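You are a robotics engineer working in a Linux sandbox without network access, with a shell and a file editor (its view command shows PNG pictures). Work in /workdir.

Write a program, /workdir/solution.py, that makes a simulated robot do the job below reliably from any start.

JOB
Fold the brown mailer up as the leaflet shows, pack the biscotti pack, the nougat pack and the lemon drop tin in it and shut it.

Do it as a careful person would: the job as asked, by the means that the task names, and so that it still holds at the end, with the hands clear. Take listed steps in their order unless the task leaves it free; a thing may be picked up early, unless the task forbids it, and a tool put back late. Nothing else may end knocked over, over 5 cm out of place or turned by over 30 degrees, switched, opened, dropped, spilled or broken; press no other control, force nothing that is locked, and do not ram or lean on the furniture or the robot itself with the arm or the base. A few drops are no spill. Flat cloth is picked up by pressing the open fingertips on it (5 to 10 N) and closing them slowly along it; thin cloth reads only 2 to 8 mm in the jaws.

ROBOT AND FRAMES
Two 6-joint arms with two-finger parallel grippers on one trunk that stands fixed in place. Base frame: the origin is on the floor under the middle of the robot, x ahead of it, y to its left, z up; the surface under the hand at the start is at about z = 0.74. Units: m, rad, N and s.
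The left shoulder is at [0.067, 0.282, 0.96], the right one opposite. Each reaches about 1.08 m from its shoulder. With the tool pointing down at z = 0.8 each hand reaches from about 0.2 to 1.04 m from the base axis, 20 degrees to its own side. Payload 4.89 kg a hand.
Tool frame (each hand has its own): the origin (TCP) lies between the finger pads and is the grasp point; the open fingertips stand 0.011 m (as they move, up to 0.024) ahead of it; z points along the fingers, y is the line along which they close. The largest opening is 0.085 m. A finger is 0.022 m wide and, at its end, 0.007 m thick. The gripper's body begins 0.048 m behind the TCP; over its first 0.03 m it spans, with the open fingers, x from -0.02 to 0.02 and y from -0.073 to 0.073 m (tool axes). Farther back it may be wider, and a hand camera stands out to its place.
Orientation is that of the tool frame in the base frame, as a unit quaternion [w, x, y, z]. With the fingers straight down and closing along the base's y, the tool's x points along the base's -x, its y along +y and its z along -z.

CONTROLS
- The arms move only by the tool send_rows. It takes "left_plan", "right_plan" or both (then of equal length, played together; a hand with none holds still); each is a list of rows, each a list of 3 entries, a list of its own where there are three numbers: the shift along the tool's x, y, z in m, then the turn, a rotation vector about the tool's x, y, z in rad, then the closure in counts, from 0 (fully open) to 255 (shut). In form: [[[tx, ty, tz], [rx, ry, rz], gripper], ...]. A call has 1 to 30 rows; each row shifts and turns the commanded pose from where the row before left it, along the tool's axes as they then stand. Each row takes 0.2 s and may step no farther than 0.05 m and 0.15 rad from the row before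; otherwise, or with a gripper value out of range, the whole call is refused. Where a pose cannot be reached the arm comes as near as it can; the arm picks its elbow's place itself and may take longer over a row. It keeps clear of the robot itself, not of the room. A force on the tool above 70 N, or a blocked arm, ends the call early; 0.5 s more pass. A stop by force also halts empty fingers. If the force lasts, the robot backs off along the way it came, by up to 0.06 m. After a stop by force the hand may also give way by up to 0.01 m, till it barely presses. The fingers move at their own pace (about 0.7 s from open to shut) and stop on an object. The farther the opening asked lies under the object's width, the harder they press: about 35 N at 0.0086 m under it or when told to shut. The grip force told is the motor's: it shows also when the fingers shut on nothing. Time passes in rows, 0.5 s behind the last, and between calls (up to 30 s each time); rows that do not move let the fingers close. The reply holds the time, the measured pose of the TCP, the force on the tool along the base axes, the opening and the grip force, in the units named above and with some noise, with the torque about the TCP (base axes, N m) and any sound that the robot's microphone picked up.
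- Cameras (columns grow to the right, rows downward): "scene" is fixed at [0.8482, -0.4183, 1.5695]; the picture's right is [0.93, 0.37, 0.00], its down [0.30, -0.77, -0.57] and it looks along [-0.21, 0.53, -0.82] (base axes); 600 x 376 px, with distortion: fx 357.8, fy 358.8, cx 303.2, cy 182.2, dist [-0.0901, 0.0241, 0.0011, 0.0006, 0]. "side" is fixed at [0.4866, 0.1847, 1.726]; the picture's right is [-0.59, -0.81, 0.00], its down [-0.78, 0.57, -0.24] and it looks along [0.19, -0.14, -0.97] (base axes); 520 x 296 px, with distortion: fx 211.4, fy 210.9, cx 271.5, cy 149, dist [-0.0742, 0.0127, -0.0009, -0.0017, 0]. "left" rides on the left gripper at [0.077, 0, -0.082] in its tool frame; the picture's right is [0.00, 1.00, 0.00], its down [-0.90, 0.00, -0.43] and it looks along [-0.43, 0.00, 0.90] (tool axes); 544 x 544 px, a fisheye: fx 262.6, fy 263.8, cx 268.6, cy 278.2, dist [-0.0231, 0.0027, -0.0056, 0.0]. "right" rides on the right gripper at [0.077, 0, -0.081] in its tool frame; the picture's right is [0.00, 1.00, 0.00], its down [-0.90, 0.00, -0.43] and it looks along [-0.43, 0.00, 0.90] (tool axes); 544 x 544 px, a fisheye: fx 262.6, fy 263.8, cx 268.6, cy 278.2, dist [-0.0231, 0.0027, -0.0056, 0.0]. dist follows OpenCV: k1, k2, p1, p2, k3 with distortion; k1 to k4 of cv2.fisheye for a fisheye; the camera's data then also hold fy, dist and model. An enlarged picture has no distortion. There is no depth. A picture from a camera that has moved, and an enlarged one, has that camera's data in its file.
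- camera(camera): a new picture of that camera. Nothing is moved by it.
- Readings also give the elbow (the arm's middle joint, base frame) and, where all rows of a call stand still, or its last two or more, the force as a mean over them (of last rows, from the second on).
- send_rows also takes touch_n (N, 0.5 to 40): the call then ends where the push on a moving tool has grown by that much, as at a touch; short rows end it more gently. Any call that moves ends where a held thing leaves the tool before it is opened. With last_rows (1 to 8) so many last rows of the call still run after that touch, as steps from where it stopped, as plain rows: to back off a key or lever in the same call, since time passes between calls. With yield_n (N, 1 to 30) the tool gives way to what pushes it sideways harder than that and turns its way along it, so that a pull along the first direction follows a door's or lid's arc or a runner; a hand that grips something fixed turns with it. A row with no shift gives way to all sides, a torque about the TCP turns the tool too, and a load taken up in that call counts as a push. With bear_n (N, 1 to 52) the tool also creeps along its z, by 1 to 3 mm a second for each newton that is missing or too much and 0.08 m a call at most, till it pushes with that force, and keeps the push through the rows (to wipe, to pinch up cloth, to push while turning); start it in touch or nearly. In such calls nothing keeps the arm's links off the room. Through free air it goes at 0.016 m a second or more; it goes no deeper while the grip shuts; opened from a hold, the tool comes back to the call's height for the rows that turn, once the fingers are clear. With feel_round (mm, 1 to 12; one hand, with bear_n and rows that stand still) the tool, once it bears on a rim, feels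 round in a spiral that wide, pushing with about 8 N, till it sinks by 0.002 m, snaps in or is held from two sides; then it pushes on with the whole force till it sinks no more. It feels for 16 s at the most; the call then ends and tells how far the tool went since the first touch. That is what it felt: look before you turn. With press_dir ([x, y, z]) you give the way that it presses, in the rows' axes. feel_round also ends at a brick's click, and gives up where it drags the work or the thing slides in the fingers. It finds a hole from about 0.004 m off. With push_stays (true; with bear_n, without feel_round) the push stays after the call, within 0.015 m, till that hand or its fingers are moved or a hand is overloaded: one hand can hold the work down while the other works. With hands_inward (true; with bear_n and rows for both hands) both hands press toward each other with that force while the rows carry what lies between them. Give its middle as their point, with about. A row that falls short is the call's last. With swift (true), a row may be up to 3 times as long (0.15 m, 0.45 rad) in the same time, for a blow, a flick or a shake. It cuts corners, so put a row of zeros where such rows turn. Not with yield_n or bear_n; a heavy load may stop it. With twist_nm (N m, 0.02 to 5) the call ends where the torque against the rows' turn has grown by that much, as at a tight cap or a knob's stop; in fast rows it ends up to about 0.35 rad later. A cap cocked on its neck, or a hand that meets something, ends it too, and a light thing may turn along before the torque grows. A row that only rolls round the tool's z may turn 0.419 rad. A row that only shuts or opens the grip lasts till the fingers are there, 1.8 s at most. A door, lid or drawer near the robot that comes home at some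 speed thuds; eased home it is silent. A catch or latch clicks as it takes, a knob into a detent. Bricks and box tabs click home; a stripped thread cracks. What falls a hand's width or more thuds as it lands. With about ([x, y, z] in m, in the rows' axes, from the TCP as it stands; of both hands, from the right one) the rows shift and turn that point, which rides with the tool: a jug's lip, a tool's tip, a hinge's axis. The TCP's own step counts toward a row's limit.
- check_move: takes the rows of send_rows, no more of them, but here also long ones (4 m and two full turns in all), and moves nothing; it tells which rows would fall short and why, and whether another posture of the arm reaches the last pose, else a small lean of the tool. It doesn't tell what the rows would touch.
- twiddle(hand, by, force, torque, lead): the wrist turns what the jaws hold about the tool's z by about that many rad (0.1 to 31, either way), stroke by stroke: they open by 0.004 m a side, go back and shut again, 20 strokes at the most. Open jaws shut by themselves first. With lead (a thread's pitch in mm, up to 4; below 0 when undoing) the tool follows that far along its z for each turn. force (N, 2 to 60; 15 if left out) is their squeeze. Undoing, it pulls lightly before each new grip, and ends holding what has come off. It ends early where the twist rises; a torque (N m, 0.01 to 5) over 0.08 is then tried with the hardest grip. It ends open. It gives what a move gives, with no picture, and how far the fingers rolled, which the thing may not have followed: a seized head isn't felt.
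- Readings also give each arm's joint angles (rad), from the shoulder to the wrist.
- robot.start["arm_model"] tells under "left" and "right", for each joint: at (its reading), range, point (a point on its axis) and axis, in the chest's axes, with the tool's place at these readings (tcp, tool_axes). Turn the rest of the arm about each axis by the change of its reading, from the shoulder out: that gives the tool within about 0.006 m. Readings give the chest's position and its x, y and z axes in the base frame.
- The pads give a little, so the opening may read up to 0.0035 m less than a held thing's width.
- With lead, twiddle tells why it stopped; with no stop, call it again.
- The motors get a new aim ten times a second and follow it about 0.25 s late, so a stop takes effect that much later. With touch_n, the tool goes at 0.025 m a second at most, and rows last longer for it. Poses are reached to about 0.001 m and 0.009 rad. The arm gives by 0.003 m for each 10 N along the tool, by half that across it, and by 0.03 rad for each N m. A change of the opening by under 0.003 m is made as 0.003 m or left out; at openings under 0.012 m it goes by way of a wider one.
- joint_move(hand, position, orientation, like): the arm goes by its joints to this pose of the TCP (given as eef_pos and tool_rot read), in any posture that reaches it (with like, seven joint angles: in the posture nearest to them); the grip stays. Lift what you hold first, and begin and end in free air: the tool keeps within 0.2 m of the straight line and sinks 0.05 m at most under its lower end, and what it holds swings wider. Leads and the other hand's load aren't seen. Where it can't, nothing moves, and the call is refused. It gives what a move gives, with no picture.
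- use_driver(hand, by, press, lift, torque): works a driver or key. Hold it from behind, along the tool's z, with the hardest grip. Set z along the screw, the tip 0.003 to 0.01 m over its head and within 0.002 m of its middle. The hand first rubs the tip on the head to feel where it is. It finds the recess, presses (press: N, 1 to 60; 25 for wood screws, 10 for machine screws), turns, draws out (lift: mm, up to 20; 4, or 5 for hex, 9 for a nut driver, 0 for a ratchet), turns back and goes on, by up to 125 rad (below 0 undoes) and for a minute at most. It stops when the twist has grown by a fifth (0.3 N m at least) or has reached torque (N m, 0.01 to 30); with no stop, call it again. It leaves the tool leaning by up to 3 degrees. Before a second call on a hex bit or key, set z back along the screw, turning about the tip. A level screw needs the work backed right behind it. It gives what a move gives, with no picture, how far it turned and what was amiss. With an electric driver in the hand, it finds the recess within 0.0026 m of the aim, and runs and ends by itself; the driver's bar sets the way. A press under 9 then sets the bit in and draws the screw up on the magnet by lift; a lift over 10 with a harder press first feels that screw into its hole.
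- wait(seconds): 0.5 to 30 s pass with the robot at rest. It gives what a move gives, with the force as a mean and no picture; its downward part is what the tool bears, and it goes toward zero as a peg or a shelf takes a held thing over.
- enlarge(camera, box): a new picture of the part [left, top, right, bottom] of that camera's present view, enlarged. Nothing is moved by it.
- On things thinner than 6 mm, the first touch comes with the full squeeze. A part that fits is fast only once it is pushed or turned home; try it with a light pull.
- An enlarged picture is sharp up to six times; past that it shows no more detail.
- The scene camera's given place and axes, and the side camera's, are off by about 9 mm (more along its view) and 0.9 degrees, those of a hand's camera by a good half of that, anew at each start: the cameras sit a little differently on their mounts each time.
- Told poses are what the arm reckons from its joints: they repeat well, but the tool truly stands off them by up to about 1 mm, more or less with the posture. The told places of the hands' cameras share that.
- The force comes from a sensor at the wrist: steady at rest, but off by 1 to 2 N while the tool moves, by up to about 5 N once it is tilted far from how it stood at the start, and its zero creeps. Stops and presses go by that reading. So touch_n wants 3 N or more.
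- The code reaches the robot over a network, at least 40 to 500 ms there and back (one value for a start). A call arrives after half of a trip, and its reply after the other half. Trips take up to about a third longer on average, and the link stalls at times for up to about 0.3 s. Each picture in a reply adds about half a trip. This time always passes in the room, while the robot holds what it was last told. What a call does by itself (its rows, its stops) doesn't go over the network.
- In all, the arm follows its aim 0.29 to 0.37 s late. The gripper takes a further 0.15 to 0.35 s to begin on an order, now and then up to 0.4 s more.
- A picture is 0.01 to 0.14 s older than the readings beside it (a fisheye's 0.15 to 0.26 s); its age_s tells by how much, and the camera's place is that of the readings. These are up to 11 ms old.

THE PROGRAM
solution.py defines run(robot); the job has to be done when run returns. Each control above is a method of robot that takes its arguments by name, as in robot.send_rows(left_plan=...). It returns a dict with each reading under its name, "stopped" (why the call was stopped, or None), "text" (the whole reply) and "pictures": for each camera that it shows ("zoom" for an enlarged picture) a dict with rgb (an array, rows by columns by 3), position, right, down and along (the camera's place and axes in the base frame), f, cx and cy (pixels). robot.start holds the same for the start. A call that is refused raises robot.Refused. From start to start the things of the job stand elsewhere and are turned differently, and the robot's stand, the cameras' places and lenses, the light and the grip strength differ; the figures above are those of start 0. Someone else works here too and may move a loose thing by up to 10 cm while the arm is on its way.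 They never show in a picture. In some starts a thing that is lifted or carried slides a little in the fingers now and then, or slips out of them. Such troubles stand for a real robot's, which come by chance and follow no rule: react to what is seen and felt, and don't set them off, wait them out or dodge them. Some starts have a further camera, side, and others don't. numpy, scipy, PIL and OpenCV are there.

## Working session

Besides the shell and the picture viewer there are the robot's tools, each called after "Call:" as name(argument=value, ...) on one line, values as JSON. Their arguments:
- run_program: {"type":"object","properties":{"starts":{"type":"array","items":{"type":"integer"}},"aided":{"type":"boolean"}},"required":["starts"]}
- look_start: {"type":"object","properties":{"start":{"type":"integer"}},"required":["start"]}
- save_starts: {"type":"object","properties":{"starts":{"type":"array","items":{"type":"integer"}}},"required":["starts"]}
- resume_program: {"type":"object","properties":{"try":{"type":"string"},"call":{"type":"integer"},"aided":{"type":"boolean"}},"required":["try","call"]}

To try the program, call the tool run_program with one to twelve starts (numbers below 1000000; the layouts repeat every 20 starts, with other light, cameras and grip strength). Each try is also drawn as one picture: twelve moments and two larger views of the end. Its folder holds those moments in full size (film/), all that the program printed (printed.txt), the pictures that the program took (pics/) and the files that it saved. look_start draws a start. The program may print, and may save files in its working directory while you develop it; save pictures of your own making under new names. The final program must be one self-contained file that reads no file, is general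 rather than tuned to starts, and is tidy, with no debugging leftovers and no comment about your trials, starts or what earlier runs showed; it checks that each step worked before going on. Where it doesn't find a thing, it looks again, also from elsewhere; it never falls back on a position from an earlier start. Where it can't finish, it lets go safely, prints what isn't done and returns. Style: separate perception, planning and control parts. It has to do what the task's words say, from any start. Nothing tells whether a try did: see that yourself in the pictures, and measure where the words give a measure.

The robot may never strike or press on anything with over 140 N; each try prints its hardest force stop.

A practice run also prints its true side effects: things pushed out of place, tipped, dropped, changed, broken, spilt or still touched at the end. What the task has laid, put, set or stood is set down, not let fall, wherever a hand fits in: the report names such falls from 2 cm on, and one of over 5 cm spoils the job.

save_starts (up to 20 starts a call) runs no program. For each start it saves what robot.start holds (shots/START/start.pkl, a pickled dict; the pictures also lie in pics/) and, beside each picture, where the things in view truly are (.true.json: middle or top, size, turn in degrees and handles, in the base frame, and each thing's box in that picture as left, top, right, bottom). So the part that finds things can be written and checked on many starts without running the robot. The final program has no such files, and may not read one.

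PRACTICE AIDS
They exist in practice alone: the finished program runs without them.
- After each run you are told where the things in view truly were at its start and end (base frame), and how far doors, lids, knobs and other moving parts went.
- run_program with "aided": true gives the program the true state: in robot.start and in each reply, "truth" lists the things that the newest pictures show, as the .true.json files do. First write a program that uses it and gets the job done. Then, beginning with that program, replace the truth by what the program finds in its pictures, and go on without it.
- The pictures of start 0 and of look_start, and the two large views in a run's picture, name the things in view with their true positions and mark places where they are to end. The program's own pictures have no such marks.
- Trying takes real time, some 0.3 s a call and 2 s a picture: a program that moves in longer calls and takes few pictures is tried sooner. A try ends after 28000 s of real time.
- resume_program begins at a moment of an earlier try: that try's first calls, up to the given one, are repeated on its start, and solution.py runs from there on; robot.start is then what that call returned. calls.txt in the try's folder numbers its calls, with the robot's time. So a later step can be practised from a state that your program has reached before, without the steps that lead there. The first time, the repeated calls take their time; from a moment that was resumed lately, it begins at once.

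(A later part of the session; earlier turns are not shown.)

View /workdir/tmp/a.png

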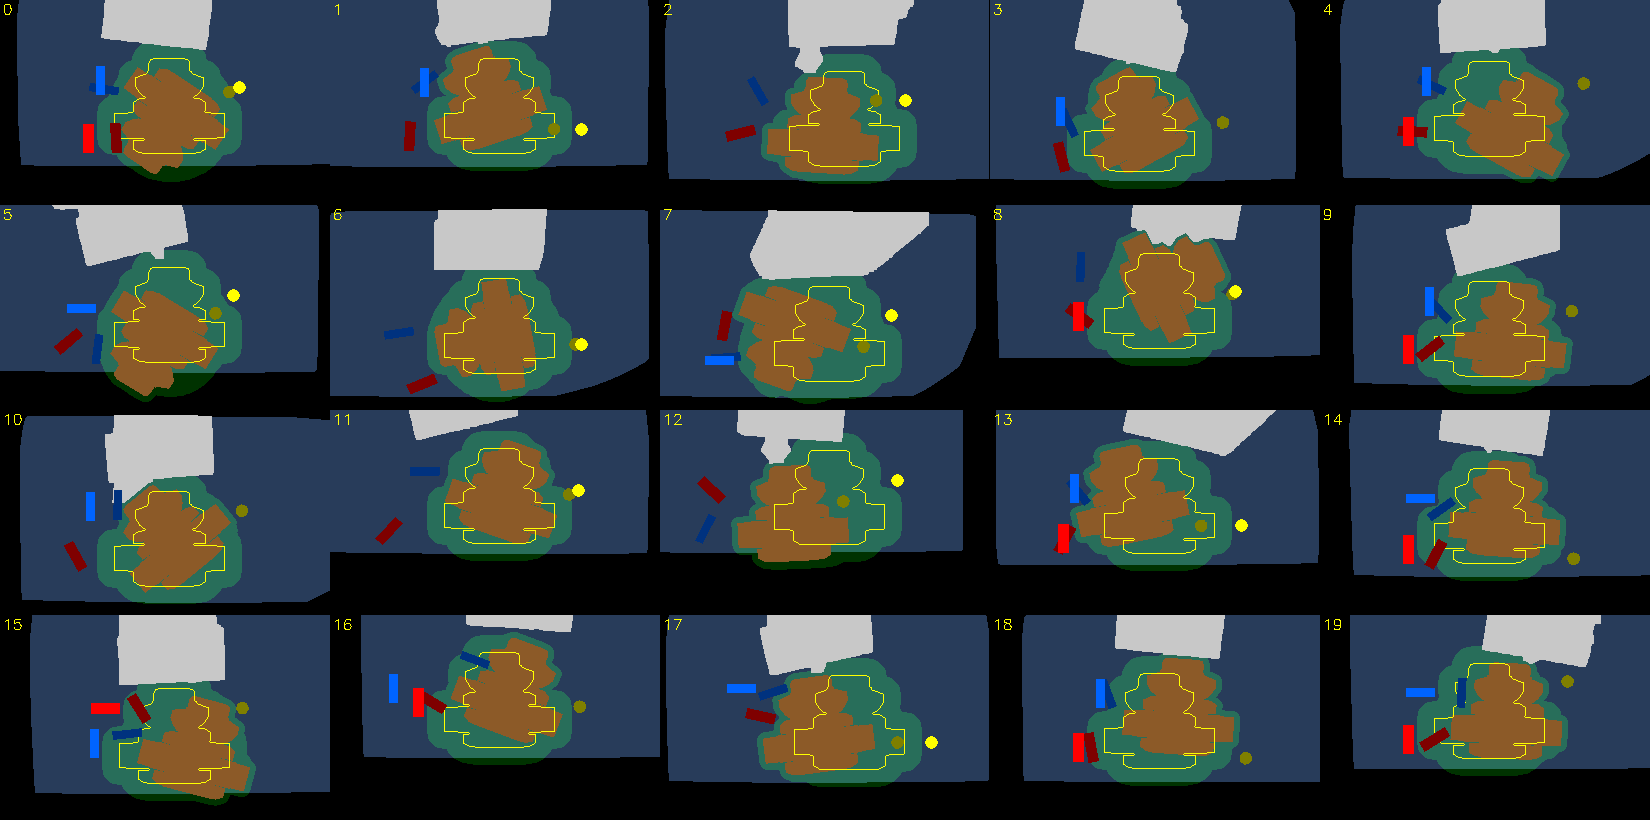

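```bash
cd /workdir && ls -la . src dev
```

```text
.:
total 76
drwxr-xr-x 10 agent agent  4096 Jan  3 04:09 .
drwxr-xr-x 22 root  root   4096 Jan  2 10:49 ..
drwxr-xr-x  2 agent agent  4096 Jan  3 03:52 bak
drwxr-xr-x  2 agent agent  4096 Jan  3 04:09 dev
drwxr-xr-x  2 agent agent  4096 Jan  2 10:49 pics
drwxr-xr-x 50 agent agent  4096 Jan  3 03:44 runs
drwxr-xr-x 22 agent agent  4096 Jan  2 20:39 shots
-rw-r--r--  1 agent agent 27758 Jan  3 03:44 solution.py
drwxr-xr-x  2 agent agent  4096 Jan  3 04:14 src
drwxr-xr-x  3 agent agent  4096 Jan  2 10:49 start0
drwxr-xr-x  2 agent agent  4096 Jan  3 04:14 tmp

dev:
total 80
drwxr-xr-x  2 agent agent  4096 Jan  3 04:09 .
drwxr-xr-x 10 agent agent  4096 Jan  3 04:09 ..
-rw-r--r--  1 agent agent  3588 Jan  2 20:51 base.py
-rw-r--r--  1 agent agent  1141 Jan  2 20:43 cam.py
-rw-r--r--  1 agent agent  6148 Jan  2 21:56 core.py
-rw-r--r--  1 agent agent  2765 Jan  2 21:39 dbg.py
-rw-r--r--  1 agent agent 18493 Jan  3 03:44 fold.py
-rw-r--r--  1 agent agent  4270 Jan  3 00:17 geom.py
-rwxr-xr-x  1 agent agent    60 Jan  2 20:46 last.sh
-rwxr-xr-x  1 agent agent   131 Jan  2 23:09 lg.sh
-rwxr-xr-x  1 agent agent   128 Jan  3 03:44 lg2.sh
-rwxr-xr-x  1 agent agent    80 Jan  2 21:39 mk.sh
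-rw-r--r--  1 agent agent  1010 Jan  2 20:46 mont.py
-rw-r--r--  1 agent agent  1149 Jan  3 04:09 offline.py

src:
total 48
drwxr-xr-x  2 agent agent  4096 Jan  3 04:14 .
drwxr-xr-x 10 agent agent  4096 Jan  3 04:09 ..
-rw-r--r--  1 agent agent  3706 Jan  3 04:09 a_basics.py
-rw-r--r--  1 agent agent  4718 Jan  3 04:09 b_things.py
-rw-r--r--  1 agent agent 13676 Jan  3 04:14 c_perception.py
-rw-r--r--  1 agent agent 11624 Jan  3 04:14 d_planning.py
```

```bash
cd /workdir && cat src/a_basics.py src/b_things.py
```

```text
"""Folds the brown mailer, packs two packs and a tin in it and shuts it.

Lengths are in millimetres and angles in degrees. The mailer's frame has its origin under the middle
of the base, x along the length (to the robot's right at the workplace) and y toward the lid.
"""
import itertools

import cv2
import numpy as np
from scipy.ndimage import map_coordinates
from scipy.spatial.transform import Rotation

# ======================================================================================================
# Geometry
# ======================================================================================================

X, Y, Z = np.eye(3)
LEFT, RIGHT = "left", "right"
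HANDS = (LEFT, RIGHT)
SIDE = {LEFT: -1.0, RIGHT: 1.0}
OPEN, SHUT = 85.0, 0.0


class Trouble(Exception):
    """A step did not work out."""


def require(condition, what):
    if not condition:
        raise Trouble(what)


def unit(v):
    v = np.asarray(v, float)
    return v / np.linalg.norm(v, axis=-1, keepdims=True)


def sin(deg):
    return np.sin(np.radians(deg))


def cos(deg):
    return np.cos(np.radians(deg))


def tan(deg):
    return np.tan(np.radians(deg))


def heading(v):
    return np.degrees(np.arctan2(v[1], v[0]))


def turn(axis, deg):
    x, y, z = unit(axis)
    cross = np.array([[0, -z, y], [z, 0, -x], [-y, x, 0]])
    return np.eye(3) + sin(deg) * cross + (1 - cos(deg)) * cross @ cross


def wrap(deg, period=360.0):
    return (deg + period / 2) % period - period / 2


def steps(a, b, size):
    """Values from just after a up to b, at most `size` apart."""
    return np.linspace(a, b, max(1, int(np.ceil(abs(b - a) / size))) + 1)[1:]


def other(hand):
    return RIGHT if hand == LEFT else LEFT


def axes(fingers, camera):
    """Tool axes with z along `fingers` and x, the camera's side, nearest to `camera`."""
    z = unit(fingers)
    x = unit(np.asarray(camera, float) - z * np.dot(camera, z))
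    return np.column_stack([x, np.cross(z, x), z])


def leaning(toward, deg):
    """The direction of fingers that point down while the hand leans toward a side."""
    return -cos(deg) * Z - sin(deg) * unit(toward)


def tip_ahead(opening):
    """How far the fingertips stand ahead of the TCP at this opening."""
    return 11.0 + 0.935 * (np.sqrt(57.1 ** 2 - (opening / 2 - 4.9) ** 2) - 43.0)


class Pose:
    """The TCP's place, the tool's axes and the jaws' opening, in the base frame."""

    def __init__(self, p, R, opening):
        self.p, self.R, self.opening = np.array(p, float), np.array(R, float), float(opening)

    def shifted(self, by):
        return Pose(self.p + by, self.R, self.opening)

    def backed(self, by):
        return self.shifted(-by * self.R[:, 2])

    def opened(self, opening):
        return Pose(self.p, self.R, opening)

    def tip(self):
        return self.p + self.R[:, 2] * tip_ahead(self.opening)


class Frame:
    """An upright frame."""

    def __init__(self, origin, yaw):
        self.origin, self.yaw, self.R = np.array(origin, float), float(yaw), turn(Z, yaw)

    def point(self, p):
        return self.origin + np.asarray(p, float) @ self.R.T

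    def local(self, p):
        return (np.asarray(p, float) - self.origin) @ self.R

    def pose(self, at, R, opening=SHUT, finger=(0, 0, 0)):
        """The pose that puts a spot of the hand (tool axes, from between the fingertips) at a place."""
        R = self.R @ R
        return Pose(self.point(at) - R @ (np.array(finger, float) + tip_ahead(opening) * Z), R, opening)

    def near(self, frame, distance, deg, period=360.0):
        return (np.linalg.norm((self.origin - frame.origin)[:2]) <= distance
                and abs(wrap(self.yaw - frame.yaw, period)) <= deg)


# ======================================================================================================
# The things of the job
# ======================================================================================================

CARD, WALL, HALF_X, HALF_Y, LID_LENGTH = 2.8, 57.7, 98.2, 54.0, 104.7


class Shape:
    """Convex panels of one thickness, hinged to each other.

    Each panel is (name, parent, a point of its hinge, its direction from there, outline), all lying flat.
    A state is a dict with x, y, z, yaw and the fold angles under the panels' names.
    """

    def __init__(self, name, colour, thickness, panels):
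        self.name, self.colour, self.thickness, self.panels = name, colour, thickness, panels
        self.outlines = [np.array(panel[4], float) for panel in panels]
        self.length, self.width = np.ptp(np.vstack(self.outlines), axis=0)
        rims, normals, owners = [], [], []
        for k, outline in enumerate(self.outlines):
            for a, b in zip(outline, np.roll(outline, -1, axis=0)):
                normal = unit([b[1] - a[1], a[0] - b[0]])
                normal *= np.sign(normal @ (a - outline.mean(axis=0)))
                count = max(1, int(np.linalg.norm(b - a) / 5))
                rims += [[*(a + (b - a) * (i + 0.5) / count), 0] for i in range(count)]
                normals += [[*normal, 0]] * count
                owners += [k] * count
        self.rim, self.normal, self.owner = np.array(rims), np.array(normals), np.array(owners)

    def placing(self, state):
        """Each panel's turn and shift from the flat drawing to the base frame."""
        placed = {None: (turn(Z, state["yaw"]), np.array([state["x"], state["y"], state["z"]]))}
        for name, parent, hinge, out, _ in self.panels:
            R, shift = placed[parent]
            if parent:
                fold, pivot = turn([out[1], -out[0], 0], state.get(name, 0.0)), np.array([*hinge, self.thickness / 2])
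                R, shift = R @ fold, shift + R @ (pivot - fold @ pivot)
            placed[name] = R, shift
        return [np.array(part) for part in zip(*(placed[panel[0]] for panel in self.panels))]

    def place(self, state, points, owners):
        turns, shifts = self.placing(state)
        return np.einsum("nij,nj->ni", turns[owners], points) + shifts[owners]


def mailer_panels():
    def panel(name, parent, hinge, out, outline):
        across = np.abs(out[::-1])
        return name, parent, hinge, out, [np.add(hinge, np.multiply(out, u) + across * v) for u, v in outline]

    def mirrored(half):
        return half + [(u, -v) for u, v in half[::-1]]

    wall = mirrored([(0, 94.8), (WALL, 94.8)])
    lid_y = HALF_Y + WALL
    panels = [panel("base", None, (0, -HALF_Y), (0, 1), mirrored([(0, HALF_X), (2 * HALF_Y, HALF_X)])),
              panel("front", "base", (0, -HALF_Y), (0, -1), wall),
              panel("back", "base", (0, HALF_Y), (0, 1), wall),
              panel("lid", "back", (0, lid_y), (0, 1), mirrored([(0, 86.9), (LID_LENGTH, 86.9)])),
              panel("tuck", "lid", (0, lid_y + LID_LENGTH), (0, 1), mirrored([(0, 82), (33, 82), (46, 76), (51, 62)]))]
    ear = [(0, 3), (0, 56), (26, 54), (50, 40), (50, 5)]
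    wing = [(0, 2), (15, 7), (33, 23), (49, 48), (49, 80), (0, 98)]
    for hand, s in SIDE.items():
        panels += [
            panel(hand + " front ear", "front", (s * 94.8, -HALF_Y), (s, 0), [(u, -v) for u, v in ear]),
            panel(hand + " back ear", "back", (s * 94.8, HALF_Y), (s, 0), ear),
            panel(hand + " wing", "lid", (s * 86.9, lid_y), (s, 0), wing),
            panel(hand + " outer", "base", (s * HALF_X, 0), (s, 0), mirrored([(0, 52.6), (58, 52.6)])),
            panel(hand + " top", hand + " outer", (s * (HALF_X + 58), 0), (s, 0), mirrored([(0, 52), (7, 52)])),
            panel(hand + " inner", hand + " top", (s * (HALF_X + 65), 0), (s, 0), mirrored([(0, 50), (56.3, 48)]))]
    return panels


def pack_shape(name, colour, length, width, height):
    outline = np.array([(1, 1), (-1, 1), (-1, -1), (1, -1)]) * [length / 2, width / 2]
    return Shape(name, colour, height, [("body", None, None, None, outline)])


MAILER = Shape("mailer", "brown", CARD, mailer_panels())
BISCOTTI = pack_shape("biscotti pack", "red", 115, 38, 22)
NOUGAT = pack_shape("nougat pack", "blue", 115, 30, 18)
TIN = Shape("lemon drop tin", "yellow", 21, [("body", None, None, None,
                                              [(23 * cos(a), 23 * sin(a)) for a in range(0, 360, 10)])])
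GOODS = (BISCOTTI, NOUGAT, TIN)


def frame_of(state):
    return Frame([state["x"], state["y"], state["z"]], state["yaw"])


def state_of(frame):
    return dict(zip("xyz", frame.origin), yaw=frame.yaw)
```

```bash
cd /workdir && cat src/c_perception.py
```

```text
# ======================================================================================================
# Perception
# ======================================================================================================

CELL = 4.0
GRID_LOW, GRID_SIZE = np.array([120.0, -900.0]), (280, 450)


def grid_points(z):
    cells = np.stack(np.indices(GRID_SIZE), axis=-1) * CELL + GRID_LOW
    return np.dstack([cells, np.full(GRID_SIZE, z)])


def sample(image, pixels, order=1):
    return map_coordinates(image, [pixels[..., 1], pixels[..., 0]], order=order, output=float)


class View:
    """One picture, its camera model and the colour classes of its pixels.

    `mount` is the camera's correction: a shift and a turn in its own axes, shared by all of its pictures.
    """

    def __init__(self, picture, mount):
        self.lens, self.mount = picture, mount
        self.position = np.array(picture["position"]) * 1000
        self.axes = np.column_stack([picture[k] for k in ("right", "down", "along")])
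        red, green, blue = cv2.split(cv2.GaussianBlur(picture["rgb"].astype(np.float32), (0, 0), 0.8) + 4)
        warm, leafy, light = np.log(red / blue), np.log(green / np.sqrt(red * blue)), np.log(red + green + blue)
        top = (warm < -0.1) & (light > 4.7)
        base = [np.median(f[top]) if top.sum() > 300 else usual for f, usual in ((warm, -0.27), (leafy, 0), (light, 5.9))]
        warm, leafy, light = warm - base[0], leafy - base[1], light - base[2]
        self.table = (warm > -0.3) & (warm < 0.19) & (np.abs(leafy) < 0.045) & (light > -1.0)
        self.colours = {"brown": (warm > 0.58) & (warm < 1.5) & (leafy > -0.04) & (leafy < 0.22) & (light > -1.5),
                        "red": (warm > 0.5) & (leafy < -0.08),
                        "blue": (warm < 0.05) & (leafy < -0.06),
                        "yellow": (warm > 0.42) & (leafy > 0.17) | (warm > 0.42) & (warm < 0.68) & (light > 0.25)}
        self.contrasts = dict.fromkeys(self.colours, red - np.exp(base[0]) * blue)
        self.contrasts["blue"] = np.exp(base[1] + base[0] / 2) * blue - green

    def project(self, points):
        """Pixels of base-frame points; what the camera cannot see comes to lie far outside the picture."""
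        lens = self.lens
        tilt = Rotation.from_rotvec(np.radians(self.mount[3:])).as_matrix()
        x, y, z = np.moveaxis(((points - self.position) @ self.axes - self.mount[:3]) @ tilt, -1, 0)
        r = np.hypot(x, y) + 1e-9
        angle = np.minimum(np.arctan2(r, z), 1.3)
        if lens.get("model") == "fisheye":
            k = lens["dist"]
            stretch = angle * np.polyval([k[3], k[2], k[1], k[0], 1], angle ** 2) / r
            u, v = x * stretch, y * stretch
        else:
            u, v = x * np.tan(angle) / r, y * np.tan(angle) / r
            k1, k2, p1, p2, k3 = lens.get("dist") if lens.get("dist") is not None else np.zeros(5)
            r2 = u * u + v * v
            gain = np.polyval([k3, k2, k1, 1], np.minimum(r2, 2.0))
            u, v = u * gain + 2 * p1 * u * v + p2 * (r2 + 2 * u * u), v * gain + p1 * (r2 + 2 * v * v) + 2 * p2 * u * v
        return np.stack([lens["f"] * u + lens["cx"], (lens.get("fy") or lens["f"]) * v + lens["cy"]], axis=-1)

    def scale(self, points):
        """Pixels per millimetre at these points."""
        return self.lens["f"] / np.linalg.norm(points - self.position, axis=-1)

    def cover(self, shape, state):
        """The pixels that a shape would cover."""
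        mask = np.zeros(self.table.shape, np.uint8)
        for k, (R, shift) in enumerate(zip(*shape.placing(state))):
            flat = np.vstack([np.pad(shape.outlines[k], ((0, 0), (0, 1))), shape.rim[shape.owner == k][::4]])
            pixels = self.project(np.vstack([flat, flat + shape.thickness * Z]) @ R.T + shift)
            cv2.fillConvexPoly(mask, cv2.convexHull(np.round(pixels * 8).astype(np.int32)), 1, shift=3)
        return mask

    def edges(self, shape, state, reach):
        """Pairs points of a shape's silhouette with the nearest edges between its colour and the ground's."""
        along = np.cross(Z, shape.normal)
        low, high, ahead, out = (self.project(shape.place(state, shape.rim + d, shape.owner)) for d in
                                 (0, shape.thickness * Z, along, shape.normal))
        normal = unit((ahead - low)[:, ::-1] * [1, -1] + 1e-9)
        normal *= np.where(np.sum((out - low) * normal, axis=1) < 0, -1, 1)[:, None]
        upper = np.sum((high - low) * normal, axis=1) > 0
        points = shape.rim + np.outer(upper, shape.thickness * Z)
        pixels = np.where(upper[:, None], high, low)
        scale = self.scale(shape.place(state, points, shape.owner))
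        keep = (sample(self.cover(shape, state), pixels + 2.5 * normal, 0) == 0) & \
               (np.linalg.norm(ahead - low, axis=1) > 0.3 * scale)
        points, owners, pixels, normal, scale = (a[keep] for a in (points, shape.owner, pixels, normal, scale))
        span = np.clip(reach * scale, 2, 60)
        offsets = np.arange(-np.ceil(span.max(initial=2)) - 3, np.ceil(span.max(initial=2)) + 3.1, 0.5)
        line = pixels[:, None] + offsets[:, None] * normal[:, None]
        level = sample(self.contrasts[shape.colour], line)
        ground = np.any([self.table] + [m for c, m in self.colours.items() if c not in (shape.colour, "yellow")], axis=0)
        fall = np.roll(level, 2, axis=1) - np.roll(level, -2, axis=1)
        before, after = np.roll(fall, 1, axis=1), np.roll(fall, -1, axis=1)
        found = (fall > 4) & (fall >= before) & (fall > after) & (np.abs(offsets) <= span[:, None]) & \
                (np.roll(sample(self.colours[shape.colour], line, 0), 4, axis=1) > 0) & \
                (np.roll(sample(ground, line, 0), -6, axis=1) > 0)
        rows = np.flatnonzero(found.any(axis=1))
        best = np.argmin(np.where(found, np.abs(offsets), np.inf), axis=1)[rows]
        a, b, c = before[rows, best], fall[rows, best], after[rows, best]
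        seen = pixels[rows] + (offsets[best] + 0.25 * (a - c) / (a - 2 * b + c))[:, None] * normal[rows]
        return points[rows], owners[rows], seen, normal[rows], scale[rows]

    def shares(self, shape, state):
        """The areas (mm2) of its own colour and of bare table inside a shape's silhouette."""
        mask = self.cover(shape, state) > 0
        area = self.scale(frame_of(state).origin) ** -2
        return area * np.array([np.count_nonzero(mask & self.colours[shape.colour]), np.count_nonzero(mask & self.table)])


def agreement(shape, state, views):
    own, bare = sum(view.shares(shape, state) for view in views)
    return own - bare


def climb(shape, state, views, sizes, rounds=3):
    """Shifts the named values of a state by ever smaller steps for as long as it covers the thing better."""
    best = agreement(shape, state, views)
    for level in range(rounds):
        improved = True
        while improved:
            improved = False
            for (name, size), sign in itertools.product(sizes.items(), (1, -1)):
                trial = {**state, name: state.get(name, 0.0) + sign * size / 2 ** level}
                score = agreement(shape, trial, views)
                if score > best + 2:
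                    state, best, improved = trial, score, True
    return state


def fit(shape, state, views, spread, reaches=(12, 8, 5, 3, 3), mounts=()):
    """Fits a shape's silhouette to the pictures.

    `spread` names the free values with their uncertainty; `mounts` are camera corrections that are adjusted
    along, in place. Returns the state, the uncertainty left in each free value and the share of edges that fit.
    """
    names = list(spread)
    sigma = np.array([*spread.values(), *[6, 6, 6, 0.6, 0.6, 0.6] * len(mounts)], float)
    prior = np.array([state.get(name, 0.0) for name in names] + [0.0] * 6 * len(mounts))
    values = np.concatenate([prior[:len(names)], *mounts])

    def adopt(values):
        for k, mount in enumerate(mounts):
            mount[:] = values[len(names) + 6 * k:][:6]
        return {**state, **dict(zip(names, values))}

    def misses(values):
        now = adopt(values)
        return np.concatenate([np.sum((view.project(shape.place(now, points, owners)) - seen) * normal, axis=1) / scale
                               for view, (points, owners, seen, normal, scale) in zip(views, pairs)])

    for reach in reaches:
        pairs = [view.edges(shape, adopt(values), reach) for view in views]
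        noise = np.concatenate([0.6 + 0.6 / pair[4] for pair in pairs])
        miss = misses(values)
        slope = np.column_stack([(misses(values + 0.01 * d) - miss) / 0.01 for d in np.eye(len(values))])
        change = np.zeros(len(values))
        for _ in range(6):
            weight = noise ** -2 / (1 + ((miss + slope @ change) / (0.3 * reach * noise)) ** 2)
            information = slope.T @ (slope * weight[:, None]) + np.diag(sigma ** -2)
            change = np.linalg.solve(information, (prior - values) / sigma ** 2 - slope.T @ (weight * miss))
        values = values + change
    doubt = np.sqrt(np.diag(np.linalg.inv(information)))
    return adopt(values), dict(zip(names, doubt)), np.count_nonzero(np.abs(miss + slope @ change) < noise) / max(len(miss), 20)


def from_above(views, z, mask_of):
    """How many of the views show a colour class at each cell of the table's grid, taken at height z."""
    points = grid_points(z)
    return sum(sample(mask_of(view), view.project(points), 0) for view in views).astype(np.float32)


def table_top(views, z):
    """The cells seen as bare table, and the whole top around them."""
    bare = cv2.morphologyEx(np.uint8(from_above(views, z, lambda v: v.table) > 0), cv2.MORPH_OPEN, np.ones((5, 5)))
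    count, labels, stats, _ = cv2.connectedComponentsWithStats(bare)
    require(count > 1, "the table is not in sight")
    areas = stats[1:, cv2.CC_STAT_AREA]
    bare = np.isin(labels, 1 + np.flatnonzero(areas > 0.25 * areas.max()))
    top = np.zeros(GRID_SIZE, np.uint8)
    cv2.fillConvexPoly(top, cv2.convexHull(cv2.findNonZero(np.uint8(bare))), 1)
    return bare, top > 0


def footprint(shape, state, size=GRID_SIZE, low=GRID_LOW):
    mask = np.zeros(size, np.uint8)
    frame = frame_of(state)
    for outline in shape.outlines:
        cells = (frame.point(np.pad(outline, ((0, 0), (0, 1))))[:, :2] - low) / CELL
        cv2.fillConvexPoly(mask, np.round(cells[:, ::-1] * 8).astype(np.int32), 1, shift=3)
    return mask


def grown(mask, by):
    return cv2.distanceTransform(np.uint8(mask == 0), cv2.DIST_L2, 5) * CELL <= by


def search(shape, views, z, region):
    """The place and turn at which a flat-lying shape best explains the views, within a region of the grid."""
    own = from_above(views, z + shape.thickness, lambda v: v.colours[shape.colour])
    bare = from_above(views, z + shape.thickness, lambda v: v.table)
    evidence = np.float32((own - bare) / np.maximum(own + bare, 1) * region)
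    half = int(np.linalg.norm(shape.rim, axis=1).max() / CELL) + 6
    best = (-np.inf, None)
    for yaw in {MAILER: range(-180, 180, 4), TIN: [0]}.get(shape, range(-90, 90, 6)):
        inside = footprint(shape, dict(x=0, y=0, z=0, yaw=yaw), (2 * half + 1,) * 2, -half * CELL)
        around = grown(inside, 14) & ~grown(inside, 5)
        score = cv2.filter2D(evidence, -1, np.float32(inside / inside.sum() - 0.4 * around / around.sum()),
                             borderType=cv2.BORDER_CONSTANT)
        cell = np.unravel_index(np.argmax(score), GRID_SIZE)
        if score[cell] > best[0]:
            best = score[cell], dict(zip("xy", GRID_LOW + CELL * np.array(cell)), z=z, yaw=float(yaw))
    return best


def distance_to(mask):
    """A function that tells how far base-frame points are from a mask's cells."""
    field = cv2.distanceTransform(np.uint8(mask == 0), cv2.DIST_L2, 5) * CELL
    return lambda points: sample(field, (np.atleast_2d(points)[:, 1::-1] - GRID_LOW[::-1]) / CELL)


class Table:
    """The top's extent, its bare parts and the furniture that stands on it."""

    def __init__(self, views, z, mailer):
        self.bare, self.top = table_top(views, z)
        other_things = np.uint8(self.top & ~self.bare & ~grown(footprint(MAILER, mailer), 8))
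        core = cv2.morphologyEx(other_things, cv2.MORPH_OPEN, np.ones((20, 20)))
        self.fixed = grown(core, 30) & (cv2.morphologyEx(other_things, cv2.MORPH_OPEN, np.ones((4, 4))) > 0)
        self.to_fixed, self.to_edge = distance_to(self.fixed), distance_to(~self.top)


class Eyes:
    """Takes pictures and keeps the cameras' corrections."""

    def __init__(self, robot):
        self.robot = robot
        pictures = robot.start["pictures"]
        self.mounts = {camera: np.zeros(6) for camera in pictures}
        self.first = {camera: View(picture, self.mounts[camera]) for camera, picture in pictures.items()}
        self.fixed = [camera for camera in pictures if camera not in HANDS]

    def plain(self, cameras=HANDS):
        return [View(self.robot.camera(camera=c)["pictures"][c], self.mounts[c]) for c in cameras]

    def enlarged(self, point, radius):
        """Views of the fixed cameras around a point."""
        views = []
        for camera in self.fixed:
            whole = self.first[camera]
            size = np.array(whole.table.shape[::-1])
            half = np.minimum(radius * whole.scale(point) * size / size[1], size / 2)
            middle = np.clip(whole.project(point), half, size - half)
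            box = [int(v) for v in (*(middle - half), *(middle + half))]
            views.append(View(self.robot.enlarge(camera=camera, box=box)["pictures"]["zoom"], self.mounts[camera]))
        return views
```

```bash
cd /workdir && cat src/d_planning.py
```

```text
# ======================================================================================================
# Planning: where things go
# ======================================================================================================

CORNER = np.array([144.8, 51.5, 0.0])
GRIP_DEPTH = 12.0
SPOTS = {BISCOTTI: (-24.0, -1.0, CARD), NOUGAT: (-24.0, -1.0, CARD + BISCOTTI.thickness), TIN: (59.0, -1.0, CARD)}


def choose_workplace(table, z):
    """Where to fold: lid away from the robot, clear of the furniture, the front wall well on the top."""
    def cost(frame):
        room, rest = table.to_fixed(frame.point(MAILER.rim)).min(), table.to_edge(frame.point([25, -125, 0]))[0]
        x, y, _ = frame.origin
        return 0.2 * abs(x - 575) + 0.5 * abs(y) + 3 * max(0, 35 - room) + 3 * max(0, 30 - rest)

    return min((Frame([x, y, z], -90) for x in range(420, 700, 5) for y in range(-120, 121, 20)), key=cost)


def blank_path(table, start, goal):
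    """Close-set frames that lead the flat blank to the goal while it keeps off the furniture."""
    def room(frame):
        return table.to_fixed(frame.point(MAILER.rim)).min()

    middle, swing = 45 * Y, wrap(goal.yaw - start.yaw)
    a, b = start.point(middle), goal.point(middle)
    count = int(max(np.linalg.norm(b - a) / 8, abs(swing) / 2.5)) + 2
    path = []
    for k, share in enumerate(np.linspace(0, 1, count + 1)):
        yaw = start.yaw + share * swing
        wanted = min(20, room(start) + 4 * k, room(goal) + 4 * (count - k))
        options = [Frame(a + share * (b - a) - turn(Z, yaw) @ middle - back * X, yaw) for back in range(0, 120, 3)]
        path.append(next((frame for frame in options if room(frame) >= wanted), options[-1]))
    return path


def cage(frame, corner, height, play):
    """Poses that put the shut fingertips into two opposite corners between an ear and a side flap."""
    R = axes(-Z, -X)
    half = np.abs(frame.R.T @ R[:, :2]) @ [11, 7]
    spot = np.multiply([*corner, 0], CORNER + half + play)
    return {hand: Frame(frame.point(-s * spot), 0).pose(height * Z, R) for hand, s in SIDE.items()}


def first_stroke(table, path):
    """The left hand's corner with which the hands can follow the path farthest, and that part of the path."""
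    def fits(frame, corner):
        left, right = (pose.p for pose in cage(frame, corner, 0, 8).values())
        return (abs(wrap(heading(left - right) - 90)) < 77 and table.to_edge([left, right]).min() > 15
                and table.to_fixed([left, right]).min() > 45)

    strokes = [(corner, list(itertools.takewhile(lambda frame: fits(frame, corner), path)))
               for corner in itertools.product((-1, 1), repeat=2)]
    return max(strokes, key=lambda s: (len(s[1]), -abs(wrap(heading(path[0].R[:2, :2] @ (s[0] * CORNER[:2])) - 90))))


def zone_of_work(path):
    """The cells that the blank sweeps or that the hands need around its final place."""
    swept = np.any([footprint(MAILER, state_of(frame)) for frame in path], axis=0)
    return grown(swept, 25) | grown(footprint(MAILER, state_of(path[-1])), 70)


def parking_place(table, zone, shape, goods):
    """The nearest free place outside the zone of work."""
    state = goods[shape]
    others = np.any([footprint(s, goods[s]) for s in goods if s is not shape], axis=0)
    points = grid_points(state["z"])
    far = np.linalg.norm(points - frame_of(state).origin, axis=-1)
    in_reach = (points[..., 0] > 340) & (np.hypot(points[..., 0], np.abs(points[..., 1]) - 282) < 800)
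    for margin in (1.0, 0.5):
        blocked = grown(zone, 15) | grown(~table.top, 50 * margin) | grown(table.fixed, 70 * margin) | grown(others, 60 * margin)
        options = []
        for yaw in (0, 90):
            outline = footprint(shape, dict(x=0, y=0, z=0, yaw=yaw), (41, 41), -20 * CELL)
            cost = np.where((cv2.dilate(np.uint8(blocked), outline) == 0) & in_reach, far, np.inf)
            cell = np.unravel_index(np.argmin(cost), GRID_SIZE)
            options.append((cost[cell], yaw, points[cell]))
        cost, yaw, point = min(options, key=lambda option: option[0])
        if np.isfinite(cost):
            return Frame(point, yaw)
    raise Trouble(f"there is no free place for the {shape.name}")


def grasp(hand, shape, frame, extra=0.0):
    """The grip from above across a good's width, the camera toward the robot and the hand's own side."""
    own_side = np.array([-1, -SIDE[hand], 0])
    camera = frame.R[:, 0] * np.sign(frame.R[:, 0] @ own_side + 1e-9)
    pose = Frame(frame.origin, 0).pose((shape.thickness - GRIP_DEPTH) * Z, axes(-Z, camera), shape.width)
    return pose.opened(min(OPEN, shape.width + extra))


def free_grasp(hand, shape, state, to_obstacle):
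    """The grip whose open fingers have the most room."""
    def merit(pose):
        fingers = [pose.p + pose.R @ [x, s * (pose.opening / 2 + 7), 0] for x in (-11, 0, 11) for s in (-1, 1)]
        return min(to_obstacle(fingers).min(), 10) + 0.2 * pose.opening

    yaws = (45 * SIDE[hand], 0, 90, -45 * SIDE[hand]) if shape is TIN else (state["yaw"],)
    return max((grasp(hand, shape, frame_of({**state, "yaw": yaw}), extra) for yaw in yaws for extra in (32, 22, 12)),
               key=merit)


def lookout(hand, point, outward=0.0, ahead=0.0):
    """A pose high beside a point; the camera is on the robot's side or turned outward from there."""
    s = SIDE[hand]
    return Frame(point, 0).pose([ahead, -s * 210, 300], axes(-Z, [-cos(outward), -s * sin(outward), 0]), OPEN)


# ======================================================================================================
# Planning: hand poses on the mailer
# ======================================================================================================

class Crease:
    """A fold line, the direction in which its panel lies when flat and the one to which it rises."""

    def __init__(self, origin, out, up=Z):
        self.origin, self.out, self.up = np.array(origin, float), unit(out), unit(up)

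    def along(self, deg):
        return cos(deg) * self.out + sin(deg) * self.up

    def behind(self, deg):
        return sin(deg) * self.out - cos(deg) * self.up

    def at(self, deg, radius, off=0.0):
        return self.origin + radius * self.along(deg) + off * self.behind(deg)


FRONT = Crease([0, -HALF_Y, CARD / 2], -Y)
PRISED = Crease([25, -HALF_Y, CARD / 2], -Y)
BACK = Crease([0, HALF_Y, CARD / 2], Y)
LID = Crease([0, 55.5, WALL + CARD / 2], Z, -Y)


def side_crease(hand):
    return Crease([SIDE[hand] * HALF_X, 0, CARD / 2], SIDE[hand] * X)


def tuck_crease(lid):
    return Crease(LID.at(lid, LID_LENGTH), LID.along(lid), -LID.behind(lid))


def pad(R, opening, toward):
    """The middle of the tip of that finger's pad which stands on the given side."""
    return np.array([0, np.sign(R[:, 1] @ toward) * opening / 2, 0])


def knuckle(R, toward):
    """The spot of the shut fingertips that stands out most toward a direction."""
    d = np.clip(6 * R.T @ unit(toward), -1, 1)
    return np.array([11 * d[0], 5 * d[1], 0])


def swung(box, crease, pose, deg):
    """A pose turned about a fold line."""
    Q, centre = turn(box.R @ np.cross(crease.out, crease.up), deg), box.point(crease.origin)
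    return Pose(centre + Q @ (pose.p - centre), Q @ pose.R, pose.opening)


def carried(pose, old, new):
    """The pose that keeps its place on a thing which moves from one frame to another."""
    return Pose(new.point(old.local(pose.p)), new.R @ old.R.T @ pose.R, pose.opening)


def cradle(box, crease, length, deg, slope, camera, opening, overlap):
    """The outer finger, rising at `slope`, carries a panel's end."""
    R = axes(-crease.along(slope), camera)
    tip = crease.at(deg, length, CARD / 2) - overlap * crease.along(max(deg, slope))
    return box.pose(tip, R, opening, pad(R, opening, crease.behind(slope)))


def front_grip(box, hand, deg, x=25, lean=0, radius=36):
    s = SIDE[hand]
    return box.pose(FRONT.at(deg, radius) + s * x * X, axes(-cos(lean) * FRONT.along(deg) - sin(lean) * s * X, s * X))


def under_lid(box, deg):
    """The left hand's lower finger lies under the lid's far corner, at the root of the wing."""
    x, radius = np.interp(deg, [7.5, 90], [72, 62]), np.interp(deg, [7.5, 90], [169, 148])
    fingers, behind = leaning(-X, 45), BACK.behind(deg)
    jaws = unit(behind - fingers * (behind @ fingers))
    tip = BACK.at(deg, radius, CARD / 2) - x * X + (87 - x) * behind * (fingers @ behind) / fingers[0]
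    return box.pose(tip, np.column_stack([np.cross(jaws, fingers), jaws, fingers]), OPEN, [0, OPEN / 2, 0])


def lid_grip(box, hand, back):
    """The pinch on the lid across its wing, while the lid is in line with the back wall."""
    s = SIDE[hand]
    return swung(box, BACK, box.pose(BACK.at(90, 142) + s * 56 * X, axes(leaning(s * X, 45), s * X)), back - 90)


def behind_ear(box, hand, wall, wall_deg, deg, off=CARD / 2):
    s, stages = SIDE[hand], [0, 60, 90, 115, 140, 160]
    columns = {FRONT: ([35, 35, 35, 30, 22, 15], [12, 3, 0, -3, -8, -14], [0, 0, 0, 0, 0, 0]),
               BACK: ([40, 40, 35, 25, 15, 10], [15, -5, -25, -30, -35, -35], [0, 8, 12, 8, -1, -7])}[wall]
    outward, backward, give = (np.interp(deg, stages, column) for column in columns)
    tilt = wall_deg + give
    ear = Crease(wall.at(tilt, 28) + s * 94.8 * X, s * X, -wall.behind(tilt))
    R = axes(-wall.along(tilt) - tan(outward) * s * X - tan(backward) * wall.behind(tilt), s * X)
    return box.pose(ear.at(deg, 37, off), R, SHUT, knuckle(R, -ear.behind(deg)))


def side_grip(box, hand, deg, slope):
    """The pinch on the inner wall, just beyond the outer wall's end."""
    side = side_crease(hand)
    tip = side.at(deg, 58) + 7 * side.along((deg + slope) / 2) + 28 * side.along(slope)
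    return box.pose(tip, axes(-side.along(slope) + 0.14 * Y, -Y))


def straddle(box, hand, x, z, opening, lean):
    """The fingers stand on both sides of a side wall, the inner pad at x."""
    y = np.interp(lean, [10, 45], [0, 3])
    return box.pose([SIDE[hand] * (x + opening / 2), y, z], axes(leaning(-Y, lean), -Y), opening)


def on_wall_top(box, side, x, z):
    """The other hand reaches across the tray and bears on a side wall's top."""
    s = SIDE[side]
    R = axes([1.43 * s, 0.42, -1], [-0.3 * s, -1, 0])
    return box.pose([s * x, 13, z], R, SHUT, knuckle(R, -Z))


def top_grip(box, hand, lid, tuck=None):
    """The pinch from above on the lid's far end or, with its angle given, on the tuck flap."""
    s = SIDE[hand]
    pose = box.pose(LID.at(0, 92 if tuck is None else LID_LENGTH + 17) + s * 30 * X, axes(leaning(s * X, 20), s * X))
    return swung(box, LID, swung(box, tuck_crease(0), pose, tuck or 0), lid)


def behind_wing(box, hand, lid, deg, off=CARD / 2):
    s, stages = SIDE[hand], [0, 45, 90, 115, 140, 160]
    outward, forward = np.interp(deg, stages, [40, 40, 40, 35, 30, 24]), np.interp(deg, stages, [-12, -5, 10, 25, 35, 40])
    wing = Crease(LID.at(0, 66) + s * 86.9 * X, s * X, -Y)
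    R = axes([-s * tan(outward), tan(forward), -1], s * X)
    return swung(box, LID, box.pose(wing.at(deg, 37, off), R, SHUT, knuckle(R, -wing.behind(deg))), lid)


def on_lid(box, lid, lean, opening):
    """The left hand's far fingertip bears on the lid's outside."""
    R = axes(leaning(-Y, lean), -X)
    return box.pose(LID.at(lid, 80, -1), R, opening, pad(R, opening, Y))


def astride(box, lid, tuck, opening=None):
    """One fingertip bears on the lid and the other on the tuck flap."""
    span = LID.at(lid, 80, -1) - tuck_crease(lid).at(tuck, 32, -1)
    return on_lid(box, lid, heading(span[1:]), opening or np.linalg.norm(span))
```

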